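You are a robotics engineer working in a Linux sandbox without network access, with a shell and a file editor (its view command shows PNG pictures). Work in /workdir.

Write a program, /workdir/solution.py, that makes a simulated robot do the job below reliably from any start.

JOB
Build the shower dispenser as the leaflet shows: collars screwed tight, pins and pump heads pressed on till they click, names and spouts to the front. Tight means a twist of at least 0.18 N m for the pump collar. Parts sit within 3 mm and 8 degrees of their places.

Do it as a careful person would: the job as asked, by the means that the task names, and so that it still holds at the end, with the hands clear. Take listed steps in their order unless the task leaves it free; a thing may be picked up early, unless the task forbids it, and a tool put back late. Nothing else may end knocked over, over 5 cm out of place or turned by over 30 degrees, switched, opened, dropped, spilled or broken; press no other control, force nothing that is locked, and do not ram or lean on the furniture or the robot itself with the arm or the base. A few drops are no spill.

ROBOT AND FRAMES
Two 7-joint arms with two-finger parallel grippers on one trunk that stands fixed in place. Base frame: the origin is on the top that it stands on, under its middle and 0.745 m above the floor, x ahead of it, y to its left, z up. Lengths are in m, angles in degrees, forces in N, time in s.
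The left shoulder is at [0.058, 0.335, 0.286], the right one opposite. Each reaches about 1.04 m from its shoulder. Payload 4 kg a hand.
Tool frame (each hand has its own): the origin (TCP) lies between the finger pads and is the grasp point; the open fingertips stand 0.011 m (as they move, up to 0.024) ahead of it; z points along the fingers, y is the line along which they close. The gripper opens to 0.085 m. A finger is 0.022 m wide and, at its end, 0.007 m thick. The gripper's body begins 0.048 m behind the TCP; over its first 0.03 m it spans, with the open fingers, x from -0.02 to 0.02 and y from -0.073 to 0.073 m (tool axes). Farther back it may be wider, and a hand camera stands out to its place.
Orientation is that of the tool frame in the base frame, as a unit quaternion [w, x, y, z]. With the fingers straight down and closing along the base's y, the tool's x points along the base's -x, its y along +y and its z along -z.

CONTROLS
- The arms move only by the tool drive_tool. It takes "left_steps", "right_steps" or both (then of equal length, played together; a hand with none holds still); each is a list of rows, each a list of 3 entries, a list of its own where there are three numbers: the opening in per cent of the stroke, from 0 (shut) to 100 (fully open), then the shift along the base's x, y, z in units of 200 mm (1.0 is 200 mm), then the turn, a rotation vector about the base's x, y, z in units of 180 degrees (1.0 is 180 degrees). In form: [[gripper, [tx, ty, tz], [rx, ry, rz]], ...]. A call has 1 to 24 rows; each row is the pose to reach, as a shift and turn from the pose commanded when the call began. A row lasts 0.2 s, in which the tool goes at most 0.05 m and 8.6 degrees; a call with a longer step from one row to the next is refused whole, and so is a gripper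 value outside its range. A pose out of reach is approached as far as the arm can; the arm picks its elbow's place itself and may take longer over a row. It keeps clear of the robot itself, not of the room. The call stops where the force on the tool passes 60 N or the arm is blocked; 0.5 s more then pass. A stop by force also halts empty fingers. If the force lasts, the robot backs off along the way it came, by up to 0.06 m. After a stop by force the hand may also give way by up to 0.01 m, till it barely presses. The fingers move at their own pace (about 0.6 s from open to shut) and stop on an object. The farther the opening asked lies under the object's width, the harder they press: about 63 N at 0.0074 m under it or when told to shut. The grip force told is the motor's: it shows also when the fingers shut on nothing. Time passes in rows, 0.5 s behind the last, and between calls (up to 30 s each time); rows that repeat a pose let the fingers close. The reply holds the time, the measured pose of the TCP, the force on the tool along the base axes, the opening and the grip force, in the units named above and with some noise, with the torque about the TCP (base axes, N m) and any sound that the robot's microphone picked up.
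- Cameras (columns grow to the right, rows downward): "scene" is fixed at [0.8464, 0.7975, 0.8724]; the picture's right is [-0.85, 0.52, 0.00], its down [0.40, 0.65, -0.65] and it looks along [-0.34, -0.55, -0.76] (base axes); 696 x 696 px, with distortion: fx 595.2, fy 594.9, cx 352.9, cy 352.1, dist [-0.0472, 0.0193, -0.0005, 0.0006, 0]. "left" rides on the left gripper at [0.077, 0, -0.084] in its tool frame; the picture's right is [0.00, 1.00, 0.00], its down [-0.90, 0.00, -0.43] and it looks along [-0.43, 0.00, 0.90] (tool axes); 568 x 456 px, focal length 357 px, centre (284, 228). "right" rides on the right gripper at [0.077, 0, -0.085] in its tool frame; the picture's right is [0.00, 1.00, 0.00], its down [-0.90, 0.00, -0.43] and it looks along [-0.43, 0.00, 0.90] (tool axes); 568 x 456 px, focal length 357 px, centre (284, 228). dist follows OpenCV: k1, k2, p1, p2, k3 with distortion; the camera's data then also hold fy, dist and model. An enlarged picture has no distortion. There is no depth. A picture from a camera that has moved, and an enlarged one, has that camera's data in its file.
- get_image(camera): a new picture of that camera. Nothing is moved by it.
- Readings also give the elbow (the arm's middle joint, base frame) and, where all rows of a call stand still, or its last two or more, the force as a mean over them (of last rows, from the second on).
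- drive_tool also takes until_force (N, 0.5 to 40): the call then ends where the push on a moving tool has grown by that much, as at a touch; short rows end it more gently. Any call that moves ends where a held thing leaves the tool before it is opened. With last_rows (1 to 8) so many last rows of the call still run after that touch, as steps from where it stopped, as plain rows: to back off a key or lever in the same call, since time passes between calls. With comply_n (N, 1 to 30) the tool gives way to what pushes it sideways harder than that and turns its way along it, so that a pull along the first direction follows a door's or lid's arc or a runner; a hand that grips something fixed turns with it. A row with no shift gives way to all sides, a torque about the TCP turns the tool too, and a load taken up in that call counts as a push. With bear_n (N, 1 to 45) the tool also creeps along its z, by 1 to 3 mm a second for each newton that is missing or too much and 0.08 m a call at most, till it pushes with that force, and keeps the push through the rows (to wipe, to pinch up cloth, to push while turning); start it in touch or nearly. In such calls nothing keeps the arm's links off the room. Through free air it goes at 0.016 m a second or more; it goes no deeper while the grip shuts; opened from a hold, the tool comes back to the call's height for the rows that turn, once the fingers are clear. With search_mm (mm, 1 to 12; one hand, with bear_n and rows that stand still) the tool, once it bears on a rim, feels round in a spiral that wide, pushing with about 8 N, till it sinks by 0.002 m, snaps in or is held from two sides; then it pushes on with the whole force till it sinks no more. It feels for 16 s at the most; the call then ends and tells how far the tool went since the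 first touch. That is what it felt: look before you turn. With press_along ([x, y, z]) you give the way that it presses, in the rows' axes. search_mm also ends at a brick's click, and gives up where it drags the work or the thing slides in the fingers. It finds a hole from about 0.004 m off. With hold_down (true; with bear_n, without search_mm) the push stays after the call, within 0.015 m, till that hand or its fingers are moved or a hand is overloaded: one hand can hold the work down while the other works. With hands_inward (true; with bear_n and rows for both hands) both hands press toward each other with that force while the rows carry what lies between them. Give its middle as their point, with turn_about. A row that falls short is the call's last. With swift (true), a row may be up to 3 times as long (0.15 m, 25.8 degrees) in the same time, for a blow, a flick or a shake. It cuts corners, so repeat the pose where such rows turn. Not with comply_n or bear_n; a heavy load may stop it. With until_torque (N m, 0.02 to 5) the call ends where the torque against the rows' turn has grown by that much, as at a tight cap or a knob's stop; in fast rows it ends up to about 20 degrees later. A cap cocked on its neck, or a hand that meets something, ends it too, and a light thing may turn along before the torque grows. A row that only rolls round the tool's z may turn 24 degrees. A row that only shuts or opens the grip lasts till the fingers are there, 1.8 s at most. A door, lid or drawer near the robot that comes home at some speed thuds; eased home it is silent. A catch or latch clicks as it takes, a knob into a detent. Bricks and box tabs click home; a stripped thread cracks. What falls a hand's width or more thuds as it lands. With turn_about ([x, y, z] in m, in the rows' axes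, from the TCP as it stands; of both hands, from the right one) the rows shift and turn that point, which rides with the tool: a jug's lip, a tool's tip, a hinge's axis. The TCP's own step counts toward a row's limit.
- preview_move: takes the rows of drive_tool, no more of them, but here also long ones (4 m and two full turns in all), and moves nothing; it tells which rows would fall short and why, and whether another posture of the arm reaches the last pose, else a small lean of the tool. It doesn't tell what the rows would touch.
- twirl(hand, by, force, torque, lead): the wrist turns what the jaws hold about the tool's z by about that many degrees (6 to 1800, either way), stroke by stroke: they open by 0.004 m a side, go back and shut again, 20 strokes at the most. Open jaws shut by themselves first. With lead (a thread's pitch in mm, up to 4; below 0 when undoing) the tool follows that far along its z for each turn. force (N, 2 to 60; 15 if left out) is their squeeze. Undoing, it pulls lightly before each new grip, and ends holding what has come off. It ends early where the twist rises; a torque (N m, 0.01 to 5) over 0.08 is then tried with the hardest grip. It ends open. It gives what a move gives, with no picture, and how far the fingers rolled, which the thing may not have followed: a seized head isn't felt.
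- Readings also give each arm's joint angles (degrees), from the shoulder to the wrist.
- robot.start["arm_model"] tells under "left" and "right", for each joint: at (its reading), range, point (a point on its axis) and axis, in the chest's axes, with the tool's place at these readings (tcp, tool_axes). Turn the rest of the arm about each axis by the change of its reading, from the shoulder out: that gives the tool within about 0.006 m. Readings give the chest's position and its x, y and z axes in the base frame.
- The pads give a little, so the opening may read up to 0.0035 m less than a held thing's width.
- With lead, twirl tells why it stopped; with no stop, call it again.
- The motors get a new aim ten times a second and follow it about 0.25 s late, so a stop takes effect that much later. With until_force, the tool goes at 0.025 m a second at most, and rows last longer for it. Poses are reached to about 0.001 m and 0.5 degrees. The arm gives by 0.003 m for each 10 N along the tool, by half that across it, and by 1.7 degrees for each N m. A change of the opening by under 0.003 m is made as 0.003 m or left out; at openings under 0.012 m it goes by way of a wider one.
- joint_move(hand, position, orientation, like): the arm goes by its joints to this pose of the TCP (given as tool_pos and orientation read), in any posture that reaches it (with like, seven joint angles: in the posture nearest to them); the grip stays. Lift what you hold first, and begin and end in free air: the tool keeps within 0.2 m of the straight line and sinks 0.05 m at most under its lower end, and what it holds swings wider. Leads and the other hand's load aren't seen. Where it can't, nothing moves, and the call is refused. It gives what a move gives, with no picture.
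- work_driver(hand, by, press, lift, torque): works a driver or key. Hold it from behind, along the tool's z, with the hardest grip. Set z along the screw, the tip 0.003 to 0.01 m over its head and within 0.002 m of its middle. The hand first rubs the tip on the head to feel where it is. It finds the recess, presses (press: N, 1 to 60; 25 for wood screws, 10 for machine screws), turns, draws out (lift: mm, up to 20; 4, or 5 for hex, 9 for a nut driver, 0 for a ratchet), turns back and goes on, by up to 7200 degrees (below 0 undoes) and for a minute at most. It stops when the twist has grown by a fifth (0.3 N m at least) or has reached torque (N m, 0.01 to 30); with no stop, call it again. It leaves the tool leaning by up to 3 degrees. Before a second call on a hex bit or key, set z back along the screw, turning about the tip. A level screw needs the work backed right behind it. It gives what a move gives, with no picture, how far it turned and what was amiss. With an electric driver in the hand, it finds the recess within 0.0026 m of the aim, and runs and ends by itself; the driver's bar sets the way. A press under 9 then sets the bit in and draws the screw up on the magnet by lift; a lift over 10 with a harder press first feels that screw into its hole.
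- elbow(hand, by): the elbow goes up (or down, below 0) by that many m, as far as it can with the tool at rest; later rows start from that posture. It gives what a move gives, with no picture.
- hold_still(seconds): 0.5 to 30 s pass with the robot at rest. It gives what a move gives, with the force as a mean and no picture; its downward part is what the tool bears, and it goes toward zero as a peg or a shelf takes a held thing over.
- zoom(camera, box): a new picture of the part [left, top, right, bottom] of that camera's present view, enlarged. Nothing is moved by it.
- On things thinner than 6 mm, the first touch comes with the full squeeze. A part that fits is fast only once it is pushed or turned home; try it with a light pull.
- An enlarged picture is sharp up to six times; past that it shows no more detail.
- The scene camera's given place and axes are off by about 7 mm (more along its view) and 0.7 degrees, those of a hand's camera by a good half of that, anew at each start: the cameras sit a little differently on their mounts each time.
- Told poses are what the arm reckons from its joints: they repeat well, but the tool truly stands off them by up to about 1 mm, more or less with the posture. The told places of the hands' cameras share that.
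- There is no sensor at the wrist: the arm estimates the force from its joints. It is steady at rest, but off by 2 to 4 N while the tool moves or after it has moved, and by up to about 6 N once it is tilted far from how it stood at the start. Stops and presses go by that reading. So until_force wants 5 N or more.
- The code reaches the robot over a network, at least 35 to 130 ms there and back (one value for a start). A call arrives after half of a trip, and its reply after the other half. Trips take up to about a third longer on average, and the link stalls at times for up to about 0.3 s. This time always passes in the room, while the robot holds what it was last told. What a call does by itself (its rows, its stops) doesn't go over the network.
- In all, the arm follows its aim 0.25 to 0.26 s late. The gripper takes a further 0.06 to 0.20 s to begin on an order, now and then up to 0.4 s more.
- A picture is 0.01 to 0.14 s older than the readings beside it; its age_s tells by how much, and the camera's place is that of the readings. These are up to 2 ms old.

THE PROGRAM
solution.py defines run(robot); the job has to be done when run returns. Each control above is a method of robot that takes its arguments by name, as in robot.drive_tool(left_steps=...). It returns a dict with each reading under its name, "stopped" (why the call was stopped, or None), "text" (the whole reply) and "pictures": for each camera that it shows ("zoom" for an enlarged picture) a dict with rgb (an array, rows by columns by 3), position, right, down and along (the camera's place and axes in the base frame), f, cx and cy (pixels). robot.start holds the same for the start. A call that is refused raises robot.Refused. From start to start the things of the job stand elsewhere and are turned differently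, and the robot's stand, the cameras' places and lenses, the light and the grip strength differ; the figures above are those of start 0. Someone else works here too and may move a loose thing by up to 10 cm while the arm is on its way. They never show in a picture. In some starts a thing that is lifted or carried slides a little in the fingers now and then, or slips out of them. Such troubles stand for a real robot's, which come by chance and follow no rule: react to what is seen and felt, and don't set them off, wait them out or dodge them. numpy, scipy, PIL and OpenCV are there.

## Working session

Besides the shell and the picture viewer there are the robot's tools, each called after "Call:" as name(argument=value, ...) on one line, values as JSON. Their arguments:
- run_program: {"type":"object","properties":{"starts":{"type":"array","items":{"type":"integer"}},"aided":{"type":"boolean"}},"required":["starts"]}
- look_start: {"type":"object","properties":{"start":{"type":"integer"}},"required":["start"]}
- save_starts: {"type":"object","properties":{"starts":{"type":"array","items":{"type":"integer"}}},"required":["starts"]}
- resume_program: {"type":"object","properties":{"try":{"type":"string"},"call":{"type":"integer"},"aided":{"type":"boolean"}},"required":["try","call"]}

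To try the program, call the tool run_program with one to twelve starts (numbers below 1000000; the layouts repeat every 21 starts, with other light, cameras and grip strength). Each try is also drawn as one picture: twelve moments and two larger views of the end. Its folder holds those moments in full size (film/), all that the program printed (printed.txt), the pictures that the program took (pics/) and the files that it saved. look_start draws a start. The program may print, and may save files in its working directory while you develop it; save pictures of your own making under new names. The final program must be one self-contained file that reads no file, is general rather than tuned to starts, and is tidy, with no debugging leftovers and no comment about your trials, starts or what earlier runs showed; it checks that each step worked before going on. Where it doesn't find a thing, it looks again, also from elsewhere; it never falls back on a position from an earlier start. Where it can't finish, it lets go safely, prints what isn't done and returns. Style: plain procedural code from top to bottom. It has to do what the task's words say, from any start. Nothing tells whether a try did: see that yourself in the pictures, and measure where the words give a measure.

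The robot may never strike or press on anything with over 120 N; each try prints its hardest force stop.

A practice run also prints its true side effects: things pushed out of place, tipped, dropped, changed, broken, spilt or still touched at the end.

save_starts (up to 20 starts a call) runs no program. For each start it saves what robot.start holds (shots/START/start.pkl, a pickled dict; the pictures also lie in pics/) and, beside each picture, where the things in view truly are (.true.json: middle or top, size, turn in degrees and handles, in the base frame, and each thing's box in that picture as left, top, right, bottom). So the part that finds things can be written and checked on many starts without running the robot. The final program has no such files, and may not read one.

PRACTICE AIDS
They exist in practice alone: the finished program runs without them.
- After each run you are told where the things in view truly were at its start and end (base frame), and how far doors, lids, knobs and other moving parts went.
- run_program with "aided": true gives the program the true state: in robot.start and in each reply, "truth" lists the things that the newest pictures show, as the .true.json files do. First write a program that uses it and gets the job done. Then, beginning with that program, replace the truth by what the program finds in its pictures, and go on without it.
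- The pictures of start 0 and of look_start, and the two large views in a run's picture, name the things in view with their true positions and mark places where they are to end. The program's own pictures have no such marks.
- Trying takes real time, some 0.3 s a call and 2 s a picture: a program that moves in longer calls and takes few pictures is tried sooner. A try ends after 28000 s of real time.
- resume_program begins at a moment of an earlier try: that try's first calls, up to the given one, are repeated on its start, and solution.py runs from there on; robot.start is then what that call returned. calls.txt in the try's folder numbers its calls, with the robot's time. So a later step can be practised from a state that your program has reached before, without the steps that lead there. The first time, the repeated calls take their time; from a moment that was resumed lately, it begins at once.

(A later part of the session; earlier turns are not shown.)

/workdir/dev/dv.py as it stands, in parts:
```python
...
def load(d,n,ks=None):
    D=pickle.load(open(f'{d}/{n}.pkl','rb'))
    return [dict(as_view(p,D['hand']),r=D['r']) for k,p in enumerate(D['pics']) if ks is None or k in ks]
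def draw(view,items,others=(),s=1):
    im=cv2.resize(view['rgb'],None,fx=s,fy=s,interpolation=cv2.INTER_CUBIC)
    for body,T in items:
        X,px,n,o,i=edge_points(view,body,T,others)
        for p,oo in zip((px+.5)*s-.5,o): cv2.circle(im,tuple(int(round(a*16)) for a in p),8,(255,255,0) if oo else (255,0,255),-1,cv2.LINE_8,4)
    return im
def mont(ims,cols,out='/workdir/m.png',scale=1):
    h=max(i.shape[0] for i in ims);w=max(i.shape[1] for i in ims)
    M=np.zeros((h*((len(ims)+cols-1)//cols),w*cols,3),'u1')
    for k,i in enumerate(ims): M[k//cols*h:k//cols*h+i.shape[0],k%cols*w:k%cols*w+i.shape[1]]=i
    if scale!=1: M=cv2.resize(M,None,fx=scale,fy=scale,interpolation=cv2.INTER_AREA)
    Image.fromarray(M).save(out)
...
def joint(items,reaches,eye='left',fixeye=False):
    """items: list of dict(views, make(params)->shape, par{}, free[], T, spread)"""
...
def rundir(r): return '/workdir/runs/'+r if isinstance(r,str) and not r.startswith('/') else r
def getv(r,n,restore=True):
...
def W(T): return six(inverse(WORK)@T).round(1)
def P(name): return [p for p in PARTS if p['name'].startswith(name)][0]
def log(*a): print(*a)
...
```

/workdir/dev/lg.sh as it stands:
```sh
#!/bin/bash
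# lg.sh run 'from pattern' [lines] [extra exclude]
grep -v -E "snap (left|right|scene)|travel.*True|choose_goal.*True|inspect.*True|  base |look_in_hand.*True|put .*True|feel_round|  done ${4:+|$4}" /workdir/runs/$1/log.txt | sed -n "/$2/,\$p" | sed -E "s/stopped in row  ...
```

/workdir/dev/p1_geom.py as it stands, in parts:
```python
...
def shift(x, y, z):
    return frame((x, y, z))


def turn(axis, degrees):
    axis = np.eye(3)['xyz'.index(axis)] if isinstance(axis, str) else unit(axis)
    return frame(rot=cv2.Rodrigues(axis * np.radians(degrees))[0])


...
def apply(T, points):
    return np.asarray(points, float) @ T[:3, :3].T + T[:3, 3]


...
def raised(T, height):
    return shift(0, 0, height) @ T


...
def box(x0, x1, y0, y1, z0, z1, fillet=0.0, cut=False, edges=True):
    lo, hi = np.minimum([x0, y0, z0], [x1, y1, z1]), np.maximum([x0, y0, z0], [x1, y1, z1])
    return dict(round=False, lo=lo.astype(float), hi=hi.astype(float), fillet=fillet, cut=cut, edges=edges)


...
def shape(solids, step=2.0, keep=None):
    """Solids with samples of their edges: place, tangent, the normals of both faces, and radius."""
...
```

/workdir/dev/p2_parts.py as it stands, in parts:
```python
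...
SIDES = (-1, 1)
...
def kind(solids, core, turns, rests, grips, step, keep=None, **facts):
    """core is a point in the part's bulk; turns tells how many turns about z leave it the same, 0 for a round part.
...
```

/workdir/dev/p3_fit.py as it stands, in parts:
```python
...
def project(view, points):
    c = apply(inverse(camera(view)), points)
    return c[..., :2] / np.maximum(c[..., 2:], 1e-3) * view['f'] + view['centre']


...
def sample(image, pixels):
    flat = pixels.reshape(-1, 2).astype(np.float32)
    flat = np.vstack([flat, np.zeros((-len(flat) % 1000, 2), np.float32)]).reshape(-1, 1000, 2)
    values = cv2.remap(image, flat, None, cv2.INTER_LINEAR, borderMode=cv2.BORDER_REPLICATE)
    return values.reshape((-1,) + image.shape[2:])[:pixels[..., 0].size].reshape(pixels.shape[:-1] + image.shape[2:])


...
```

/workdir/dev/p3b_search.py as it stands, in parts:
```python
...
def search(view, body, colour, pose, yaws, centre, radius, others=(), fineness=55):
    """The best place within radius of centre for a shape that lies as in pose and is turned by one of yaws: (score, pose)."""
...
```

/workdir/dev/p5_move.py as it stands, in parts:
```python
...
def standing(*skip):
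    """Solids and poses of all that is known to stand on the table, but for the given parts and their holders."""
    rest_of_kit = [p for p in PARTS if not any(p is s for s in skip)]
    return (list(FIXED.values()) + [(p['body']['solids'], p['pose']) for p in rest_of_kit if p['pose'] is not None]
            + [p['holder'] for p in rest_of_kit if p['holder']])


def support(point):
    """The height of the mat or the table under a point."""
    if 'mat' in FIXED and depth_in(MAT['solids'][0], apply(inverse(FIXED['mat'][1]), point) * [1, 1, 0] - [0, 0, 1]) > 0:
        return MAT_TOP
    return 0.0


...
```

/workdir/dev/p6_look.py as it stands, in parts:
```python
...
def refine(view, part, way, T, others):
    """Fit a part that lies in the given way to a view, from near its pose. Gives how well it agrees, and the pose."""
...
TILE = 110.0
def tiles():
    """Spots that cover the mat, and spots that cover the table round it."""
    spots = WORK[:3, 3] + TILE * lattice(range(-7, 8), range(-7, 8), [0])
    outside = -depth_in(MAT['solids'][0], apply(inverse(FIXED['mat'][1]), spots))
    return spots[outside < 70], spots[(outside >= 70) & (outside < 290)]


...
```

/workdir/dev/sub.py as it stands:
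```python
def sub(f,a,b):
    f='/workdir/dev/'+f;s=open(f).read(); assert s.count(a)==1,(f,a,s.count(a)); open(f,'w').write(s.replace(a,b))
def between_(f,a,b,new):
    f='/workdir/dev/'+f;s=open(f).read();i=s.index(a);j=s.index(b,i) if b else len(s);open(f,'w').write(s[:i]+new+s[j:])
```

View /workdir/m.png

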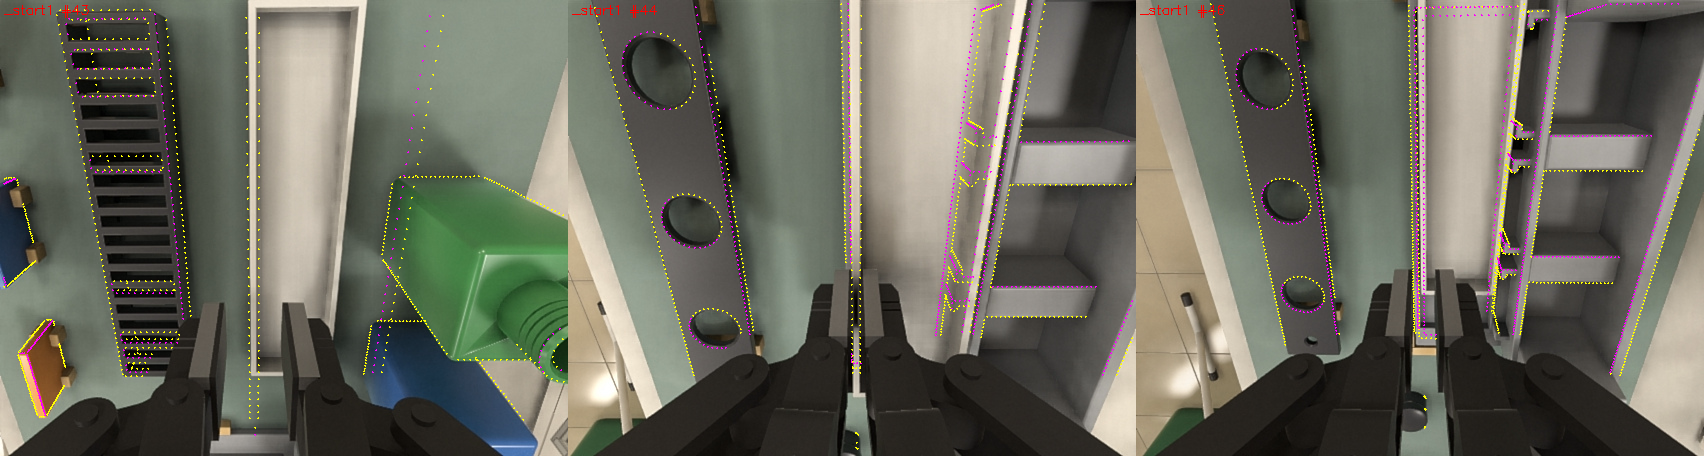

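```bash
cd /workdir; ls runs/017_start1/pics | wc -l; ls runs/017_start1/pics | sed -n '1,12p' | tr '\n' ' '; ls runs/017_start1/pics | tail -3; sed -n '64,80p' runs/017_start1/calls.txt; ls runs/017_start1 | grep -v pkl; grep -A22 -E '^(70|71|72|73|74) ' runs/017_start1/texts.txt | grep -E '^[0-9]+ |left_(tool_pos|ft|gripper)' | tr '\n' ' ' | sed 's/\([0-9][0-9] [dj]\)/\n\1/g'; python - <<'E'
import pickle
for k in (42,43,44):
    D=pickle.load(open('/workdir/runs/017_start1/v%03d.pkl'%k,'rb'))
    print(k,D['call'],[t for t in D['truth'] if 'trough' in t['name']])
E
```

```text
494
000_left.json 000_left.png 000_right.json 000_right.png 000_scene.json 000_scene.png 007_zoom.json 007_zoom.png 010_zoom.json 010_zoom.png 014_zoom.json 014_zoom.png 919_zoom.png
922_zoom.json
922_zoom.png
64 108.1 s joint_move
65 109.1 s drive_tool
66 110.2 s hold_still
67 110.2 s zoom
68 112.7 s drive_tool
69 114.6 s drive_tool
70 115.8 s drive_tool
71 117.0 s drive_tool
72 117.7 s drive_tool
73 119.8 s drive_tool
74 121.8 s joint_move
75 123.2 s drive_tool
76 124.3 s hold_still
77 124.3 s zoom
78 124.4 s zoom
79 126.3 s drive_tool
80 127.9 s drive_tool
calls.txt
film
film.png
log.txt
pics
printed.txt
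solution.py
texts.txt

70 drive_tool {} time_s: 115.8 left_tool_pos: [0.5384, -0.0386, 0.0435] left_ft_force: [0.7, -1.6, 0.3] left_gripper_width: 0.0027 left_gripper_force: 47.9 
71 drive_tool {} time_s: 117.0 left_tool_pos: [0.5388, -0.0387, 0.056] left_ft_force: [0.4, -1.3, -1.0] left_gripper_width: 0.0027 left_gripper_force: 47.2 
72 drive_tool {} time_s: 117.7 left_tool_pos: [0.5383, -0.0381, 0.0695] left_ft_force: [-0.5, -0.6, -0.9] left_gripper_width: 0.0027 left_gripper_force: 47.8 
73 drive_tool {} time_s: 119.8 left_tool_pos: [0.5375, -0.0378, 0.2197] left_ft_force: [-0.3, -0.7, -2.0] left_gripper_width: 0.0027 left_gripper_force: 46.9 
74 joint_move {'hand': 'left', 'position': [0.5661776077266203, 0.22166665877492725, 0.21999456827981345], 'orientation': [np.float64(1.714692164942776e-06), np.float64(-0.7070913465111768), np.float64(0.707122215520668), np.float64(-1.7925256356847371e-06)], 'like': [11.914929028940193, 32.16195514366633, -0.007222052577968888, 78.80298975776311, 0.0034909684039371005, 69.03592933876072, 78.08982877871293]} time_s: 121.8 left_tool_pos: [0.5659, 0.2222, 0.2202] left_ft_force: [0.1, -0.9, -0.1] left_gripper_width: 0.0027 left_gripper_force: 47.3 
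75 drive_tool {} time_s: 123.2 left_tool_pos: [0.5658, 0.2223, 0.0852] left_ft_force: [0.2, -0.6, -0.3] 42 62 [{'name': 'drip trough', 'centre': [0.518, -0.05, 0.02], 'size': [0.18, 0.044, 0.016], 'yaw': 90.0, 'tilt': 0, 'foot_top_z': [0.012, 0.028]}]
43 67 [{'name': 'drip trough', 'centre': [0.518, -0.05, 0.02], 'size': [0.18, 0.044, 0.016], 'yaw': 90.0, 'tilt': 0, 'foot_top_z': [0.012, 0.028]}]
44 77 [{'name': 'drip trough', 'centre': [0.545, 0.181, 0.062], 'size': [0.18, 0.044, 0.016], 'yaw': 90.0, 'tilt': 0, 'foot_top_z': [0.054, 0.071]}]
```

```bash
cd /workdir
for s in 0 1 2 3 4 5; do grep -B3 -m1 'inspect drip grid' runs/017_start$s/log.txt | grep -o '#[0-9]*' | tr '\n' ' '; grep -m1 -A30 'take drip grid' runs/017_start$s/log.txt | grep -o '#[0-9][0-9]*' | head -4| tr '\n' ' '; echo; done
cat > dev/g1.py <<'E'
exec(open('/workdir/dev/dv.py').read())
def mk(w=18,l=86,h=20.8,t=2.8,sw=15.2,sh=3.3,pitch=10,wall=3):
    return shape([box(-w,w,-l,l,h-t,h)]+[box(k*(w-wall),k*w,-l,l,0,h-t) for k in SIDES]+[box(-sw,sw,y*pitch-sh,y*pitch+sh,h-t,h,cut=True) for y in range(-8,9)],2)
r,k=sys.argv[1],int(sys.argv[2])
v=getv(r,k);getv(r,k+1);g=P('drip grid')
t=[t for t in pickle.load(open('%s/v%03d.pkl'%(rundir(r),k),'rb'))['truth'] if 'grid' in t['name']][0];print(t)
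T=shift(*(np.array(t['centre'])*1000)[:2],t['foot_top_z'][0]*1000)@turn('z',t['yaw']-90)
it=dict(views=[v],make=mk,par=dict(w=18,l=86,h=20.8,t=2.8,sw=15.2,sh=3.3,pitch=10,wall=3),free=['w','l','t','sw','sh','pitch'],T=T,spread=[3,3,.01,.01,.01,2])
joint([it],(2,1.5,1,.7,.5,.4,.3),v['name'],True)
mont([draw(v,[(mk(**it['par']),it['T'])],s=2)],1)
E
```

```text
#48 #49 #50 #51 #52 
#48 #49 #50 #51 #52 
#43 #44 #45 #46 #47 
#55 #56 #57 #58 #59 
#47 #48 #49 #50 #51 
#42 #43 #44 #45 #46 
```

```bash
cd /workdir; for a in "0 48" "1 48" "2 43" "3 55" "4 47" "5 42"; do set -- $a; python dev/g1.py 017_start$1 $2 | tail -1; done; python dev/g1.py 017_start5 42 | head -1
```

```text
    [571.8  -16.03  12.     0.    -0.   179.68] w=18.20(0.05) l=85.83(0.13) t=3.06(0.22) sw=15.00(0.07) sh=3.42(0.06) pitch=9.99(0.01)
    [592.08 -50.25  12.    -0.    -0.     0.02] w=18.20(0.05) l=85.39(0.16) t=1.60(0.20) sw=15.09(0.08) sh=3.08(0.05) pitch=9.98(0.01)
    [ 312.25 -170.64   12.     -0.     -0.    -44.94] w=18.32(0.05) l=84.78(0.16) t=2.24(0.21) sw=15.11(0.06) sh=3.13(0.05) pitch=10.00(0.01)
    [587.67 -70.04  12.    -0.     0.    10.69] w=18.19(0.05) l=84.48(0.17) t=2.68(0.23) sw=15.22(0.09) sh=3.23(0.06) pitch=10.07(0.01)
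    [ 312.62 -170.85   12.     -0.      0.    -44.94] w=18.19(0.06) l=86.26(0.16) t=3.68(0.27) sw=15.31(0.06) sh=3.02(0.06) pitch=10.03(0.01)
    [ 313.15 -170.79   12.      0.     -0.    -44.86] w=17.15(0.05) l=85.30(0.12) t=2.00(0.22) sw=14.59(0.15) sh=3.09(0.06) pitch=9.93(0.01)
{'name': 'drip grid', 'centre': [0.313, -0.171, 0.023], 'size': [0.172, 0.036, 0.021], 'yaw': 45.0, 'tilt': 0, 'foot_top_z': [0.012, 0.033]}
```

View /workdir/m.png

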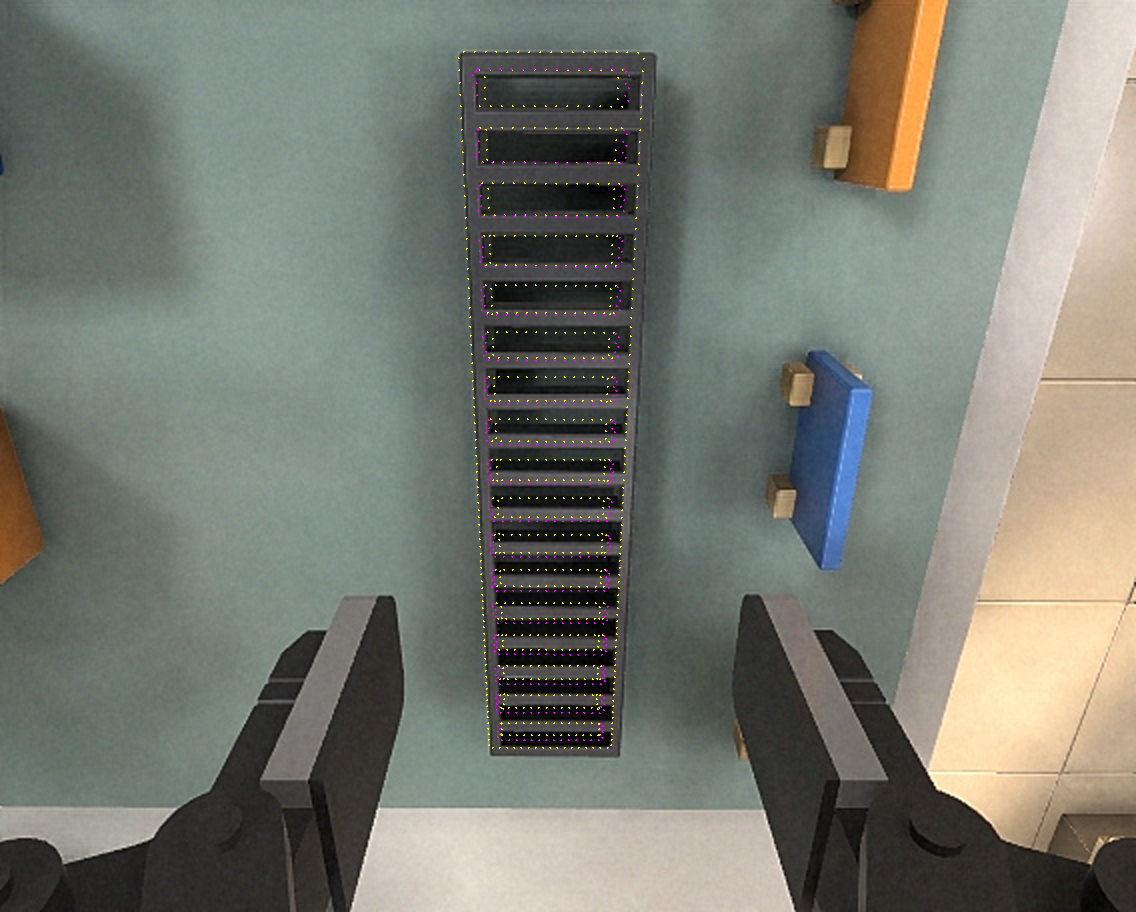

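```bash
cd /workdir; cat > dev/g2.py <<'E'
exec(open('/workdir/dev/dv.py').read())
ims=[]
for r,k in (('017_start5',42),('017_start5',44),('017_start5',46),('017_start2',43),('017_start4',47),('017_start3',55)):
    v=getv(r,k);t=[t for t in pickle.load(open('%s/v%03d.pkl'%(rundir(r),k),'rb'))['truth'] if 'grid' in t['name']][0]
    T=shift(*(np.array(t['centre'])*1000)[:2],t['centre'][2]*1000+10)@turn('z',t['yaw']-90)
    if k==44: T=v['tool']@P('drip grid')['grip']@shift(0,0,21)
    y,x=np.meshgrid(np.arange(-96,96,.125),np.arange(-24,24,.25))
    im=sample(v['rgb'],project(v,apply(T,np.stack([x,y,0*x],-1))))
    im=(np.clip(im/160.,0,1)**.7*255).astype('u1')
    for yy in range(-90,91,10): cv2.line(im,((yy+96)*8,0),((yy+96)*8,12),(255,0,0))
    for yy in (-86,86): cv2.line(im,((yy+96)*8,0),((yy+96)*8,40),(255,255,0))
    ims.append(im)
mont(ims,1)
E
python dev/g2.py
```

```text
(no output)
```

View /workdir/m.png

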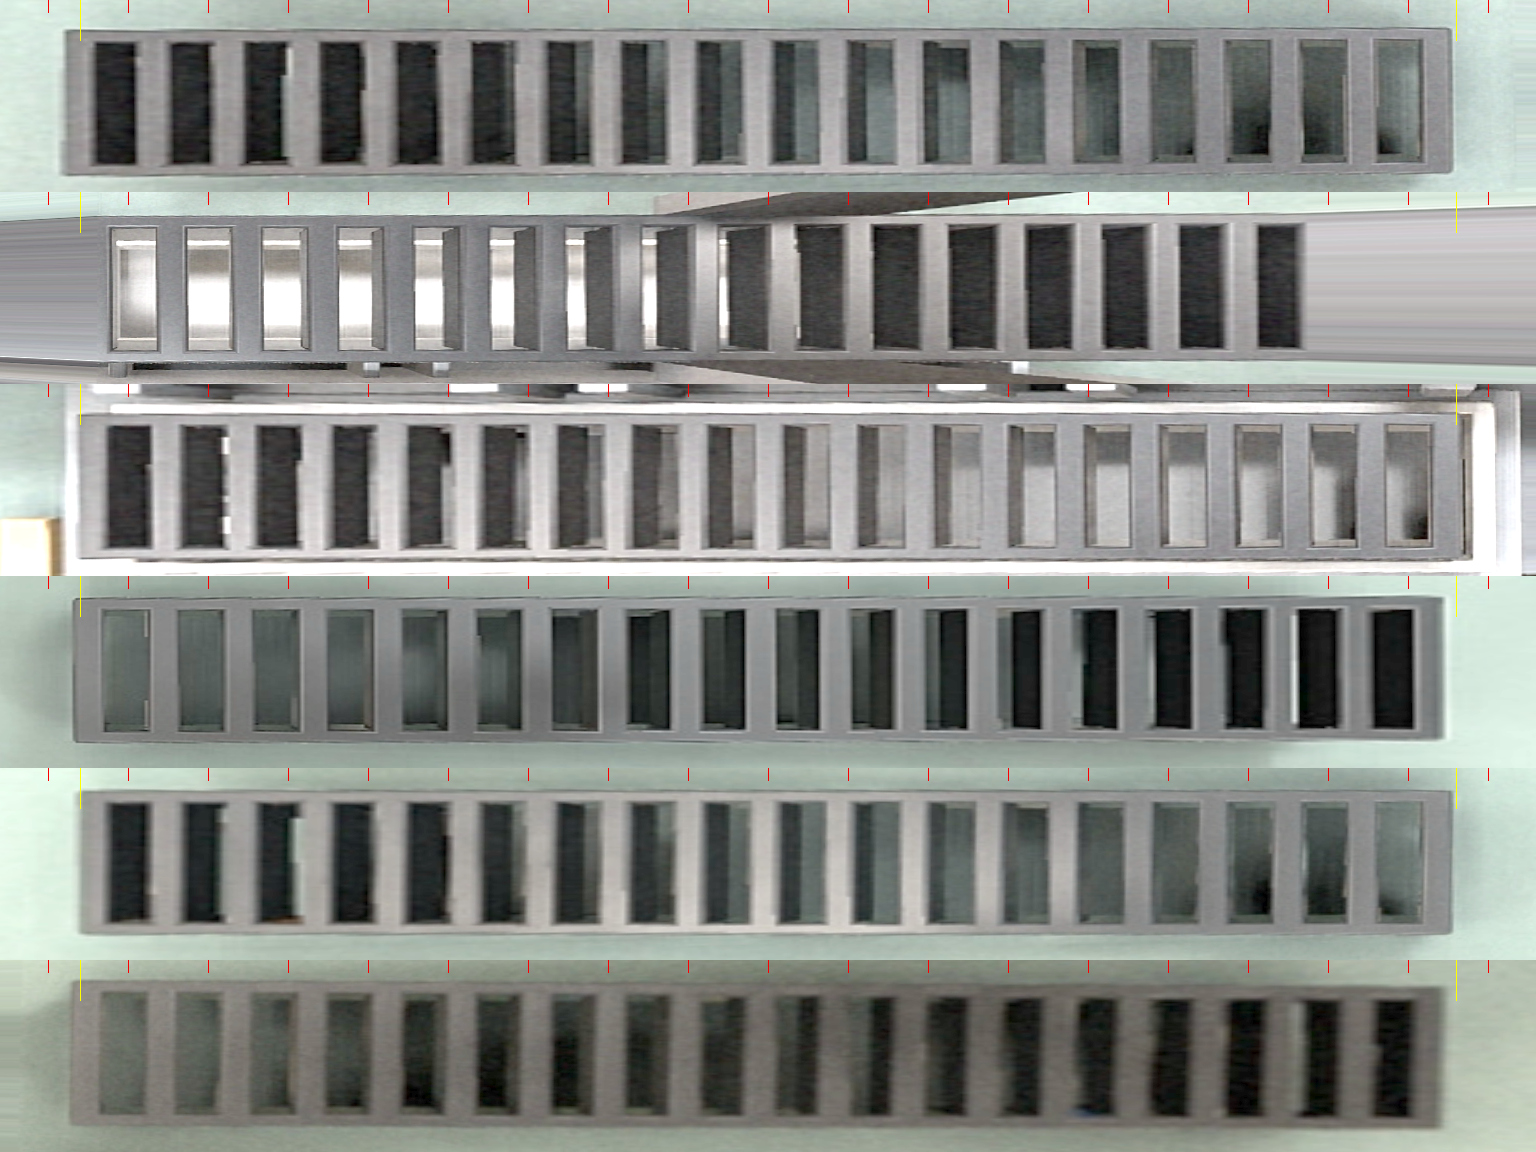

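```bash
cd /workdir; sed -i 's/for y in range(-8,9)\],2)/for y in np.arange(18)-8.5],2)/; s/par=dict(w=18,l=86,h=20.8,t=2.8,sw=15.2,sh=3.3,pitch=10,wall=3)/par=dict(w=18,l=86,h=21,t=float(sys.argv[3]),sw=15,sh=2.9,pitch=9.36,wall=3)/; s/^joint(/it["T"]=align(v,mk(**it["par"]),T,.5,(-.5,0,.5));joint(/' dev/g1.py; sed -i 's/(2,1.5,1,.7,.5,.4,.3)/(1,1,.7,.5,.4,.3,.3,.3)/' dev/g1.py; for t in 3 5; do for a in "0 48" "1 48" "2 43" "4 47" "5 42"; do set -- $a; python dev/g1.py 017_start$1 $2 $t | tail -2 | sed 's/.*\] \[/[/' | tr '\n' ' '; echo; done; done
```

```text
[(0.74, 0.12)]     [571.82 -16.13  12.     0.     0.   179.64] w=18.17(0.05) l=85.51(0.09) t=0.06(0.11) sw=14.98(0.06) sh=2.79(0.03) pitch=9.32(0.01) 
[(0.61, 0.133)]     [592.11 -50.92  12.    -0.01  -0.     0.05] w=18.12(0.04) l=85.83(0.11) t=-0.11(0.11) sw=15.10(0.07) sh=2.74(0.04) pitch=9.33(0.01) 
[(0.57, 0.134)]     [ 311.36 -171.51   12.     -0.      0.    -44.77] w=18.11(0.06) l=85.47(0.36) t=-0.40(0.65) sw=15.10(0.09) sh=2.82(1.00) pitch=9.30(1.00) 
[(0.69, 0.114)]     [ 312.59 -170.68   12.      0.      0.    -44.97] w=18.28(0.08) l=85.59(0.42) t=-0.57(0.75) sw=15.14(0.10) sh=2.86(1.00) pitch=9.34(1.00) 
[(0.64, 0.098)]     [ 313.   -172.95   12.      0.     -0.    -44.77] w=18.50(0.04) l=86.89(0.10) t=3.05(0.30) sw=15.44(0.06) sh=2.89(0.03) pitch=9.44(0.01) 
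[(0.77, 0.101)]     [571.78 -16.11  12.     0.01  -0.   179.71] w=18.17(0.05) l=85.59(0.09) t=6.09(0.11) sw=15.00(0.07) sh=2.76(0.03) pitch=9.33(0.01) 
[(0.69, 0.11)]     [592.12 -50.78  12.    -0.    -0.     0.07] w=18.10(0.05) l=85.88(0.13) t=5.72(0.12) sw=15.12(0.07) sh=2.69(0.03) pitch=9.32(0.01) 
[(0.71, 0.107)]     [ 311.72 -171.15   12.     -0.01    0.    -44.84] w=18.16(0.05) l=86.03(0.11) t=6.40(0.11) sw=15.04(0.07) sh=2.79(0.03) pitch=9.30(0.01) 
[(0.72, 0.113)]     [ 312.37 -170.99   12.      0.     -0.    -44.98] w=18.28(0.05) l=85.93(0.10) t=6.05(0.12) sw=15.25(0.06) sh=2.87(0.03) pitch=9.34(0.01) 
[(0.73, 0.093)]     [ 312.67 -172.59   12.     -0.     -0.    -44.77] w=18.05(0.05) l=86.89(0.09) t=6.22(0.12) sw=14.88(0.09) sh=2.88(0.03) pitch=9.44(0.01) 
```

```bash
cd /workdir
python - <<'E'
exec(open('/workdir/dev/sub.py').read())
between_('p2_parts.py',"    grid=kind(","              (0, 0, 15), 2,","""    grid=kind([box(-18, 18, -86, 86, 15, 21)] + [box(k * 15, k * 18, -86, 86, 0, 15) for k in SIDES]
              + [box(-15, 15, k * y - 2.8, k * y + 2.8, 15, 21, cut=True) for y in (23.3, 70, 79.3) for k in SIDES],
""")
E
for s in 0 1 2 3 4 5; do echo "== $s"; sed -n '1,/get_ready/p' runs/017_start$s/log.txt | grep -E 'recognise|seek' | sed -E 's/ of the [a-z]+ bottle//; s/.*recognise (.*) scene .*-> \(([0-9.]+),(way.|None).*/\1:\2/; s/.*seek.*True.*/|/; s/.*seek.*False.*/X/; s/(drip|name|locking|empty|first|second) //' | tr '\n' ' '; echo; done
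```

```text
== 0
green bottle:0.76 | orange bottle:0.95 | blue bottle:0.98 | grid:0.87 | trough:0.99 | pump:0.88 | pump:0.50 pump:0.93 | pump:0.50 pump:0.22 pump:0.22 pump:0.38 pump:0.90 | bar:0.92 | head:0.96 | head:0.98 | head:0.97 | collar:0.81 | collar:0.84 | collar:0.85 | pin:0.98 | pin:0.98 | green plate:0.96 | orange plate:0.98 | blue plate:0.97 | 
== 1
green bottle:0.91 | orange bottle:0.94 | blue bottle:0.98 | grid:0.92 | trough:1.00 | pump:0.97 | pump:0.29 pump:0.96 | pump:0.32 pump:0.18 pump:0.57 pump:0.03 pump:0.00 pump:0.29 pump:0.52 pump:0.43 pump:0.31 | bar:0.97 | head:0.96 | head:0.94 | head:0.95 | collar:0.85 | collar:0.92 | collar:0.86 | pin:1.00 | pin:0.87 | green plate:0.95 | orange plate:0.98 | blue plate:0.97 | tube:1.00 | 
== 2
green bottle:0.95 | X blue bottle:0.98 | grid:0.91 | trough:0.99 | pump:0.98 | pump:0.29 pump:0.98 | pump:0.26 pump:0.24 pump:0.93 | bar:0.96 | head:0.96 | head:0.97 | head:0.97 | collar:0.91 | collar:0.88 | collar:0.89 | pin:1.00 | pin:0.83 | green plate:0.94 | orange plate:0.97 | blue plate:0.91 | orange bottle:0.92 | tube:1.00 | 
== 3
green bottle:0.95 | orange bottle:0.95 | blue bottle:0.93 | grid:0.90 | trough:0.98 | pump:0.97 | pump:0.32 pump:0.95 | pump:0.32 pump:0.21 pump:0.39 pump:0.00 pump:0.40 pump:0.55 pump:0.00 pump:0.48 pump:0.45 X bar:0.97 | head:0.96 | head:1.00 | head:0.96 | collar:0.91 | collar:0.93 | collar:0.94 | pin:0.99 | pin:0.91 | green plate:0.92 | orange plate:0.96 | blue plate:0.94 | pump:0.41 pump:0.52 pump:0.00 pump:0.58 pump:0.43 pump:0.53 | tube:0.70 tube:0.96 | 
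== 4
green bottle:0.96 | orange bottle:0.96 | blue bottle:0.96 | grid:0.93 | trough:0.99 | pump:0.93 | pump:0.25 pump:0.95 | pump:0.26 pump:0.24 pump:0.40 pump:0.98 | bar:0.98 | head:0.97 | head:0.96 | head:0.00 head:0.70 head:0.61 head:0.94 | collar:0.91 | collar:0.92 | collar:0.88 | pin:1.00 | pin:0.80 | green plate:0.95 | orange plate:0.94 | blue plate:0.96 | tube:0.64 | 
== 5
green bottle:0.92 | orange bottle:0.98 | blue bottle:0.97 | grid:0.90 | trough:1.00 | pump:0.97 | pump:0.03 pump:0.97 | pump:0.17 pump:0.53 pump:0.89 | bar:0.97 | head:0.96 | head:0.96 | head:0.97 | collar:0.90 | collar:0.87 | collar:0.76 | pin:0.99 | pin:0.99 | green plate:0.95 | orange plate:0.98 | blue plate:0.97 | 
```

```bash
cd /workdir; grep -E 'snap scene' runs/017_start3/log.txt | head -5; cat > dev/g3.py <<'E'
exec(open('/workdir/dev/dv.py').read())
r=sys.argv[1];k=[int(l.split('#')[1].split()[0]) for l in open(rundir(r)+'/log.txt') if 'snap scene' in l][3]
v=getv(r,k);part=P('pump of the green');others=standing(part);spots=tiles()[0];way=part['rests'][0]
t=time.time();hits=[search(v,way['body'],'white',raised(way['pose'],support(c)),[0],c,TILE/2,others) for c in spots];print(time.time()-t)
hits=sorted([h for h in hits if h[1] is not None],key=lambda h:-h[0])[:12]
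for s,T in hits: print('%.2f'%s,W(T)[:3],'%.2f'%refine(v,part,way,T,others)[0])
mont([draw(v,[(way['body'],T) for s,T in hits],s=2)],1)
E
python dev/g3.py 017_start3
```

```text
  23   33.7    snap scene #7 f868
  24   33.7    snap scene #8 f1877
  25   33.7    snap scene #9 f3121
  31   44.8    snap scene #11 f916
  32   44.8     snap scene #12 f4888
0.8825562000274658
0.88 [-36.5 174.1  98. ] 0.94
0.83 [-34.3 339.6  98. ] 0.90
0.75 [270.1 433.2  86. ] 0.48
0.75 [197.9 263.7  86. ] 0.67
0.73 [141.1 179.2  98. ] 0.77
0.73 [11.9 97.9 98. ] 0.58
0.69 [ 76.1 102.9  98. ] 0.60
0.67 [119.2 330.2  98. ] 0.74
0.62 [-158.3   21.5   86. ] 0.43
0.62 [-127.1  117.1   86. ] 0.53
0.61 [  5.  -97.9  98. ] 0.46
0.61 [26.5 38.7 98. ] 0.55
```

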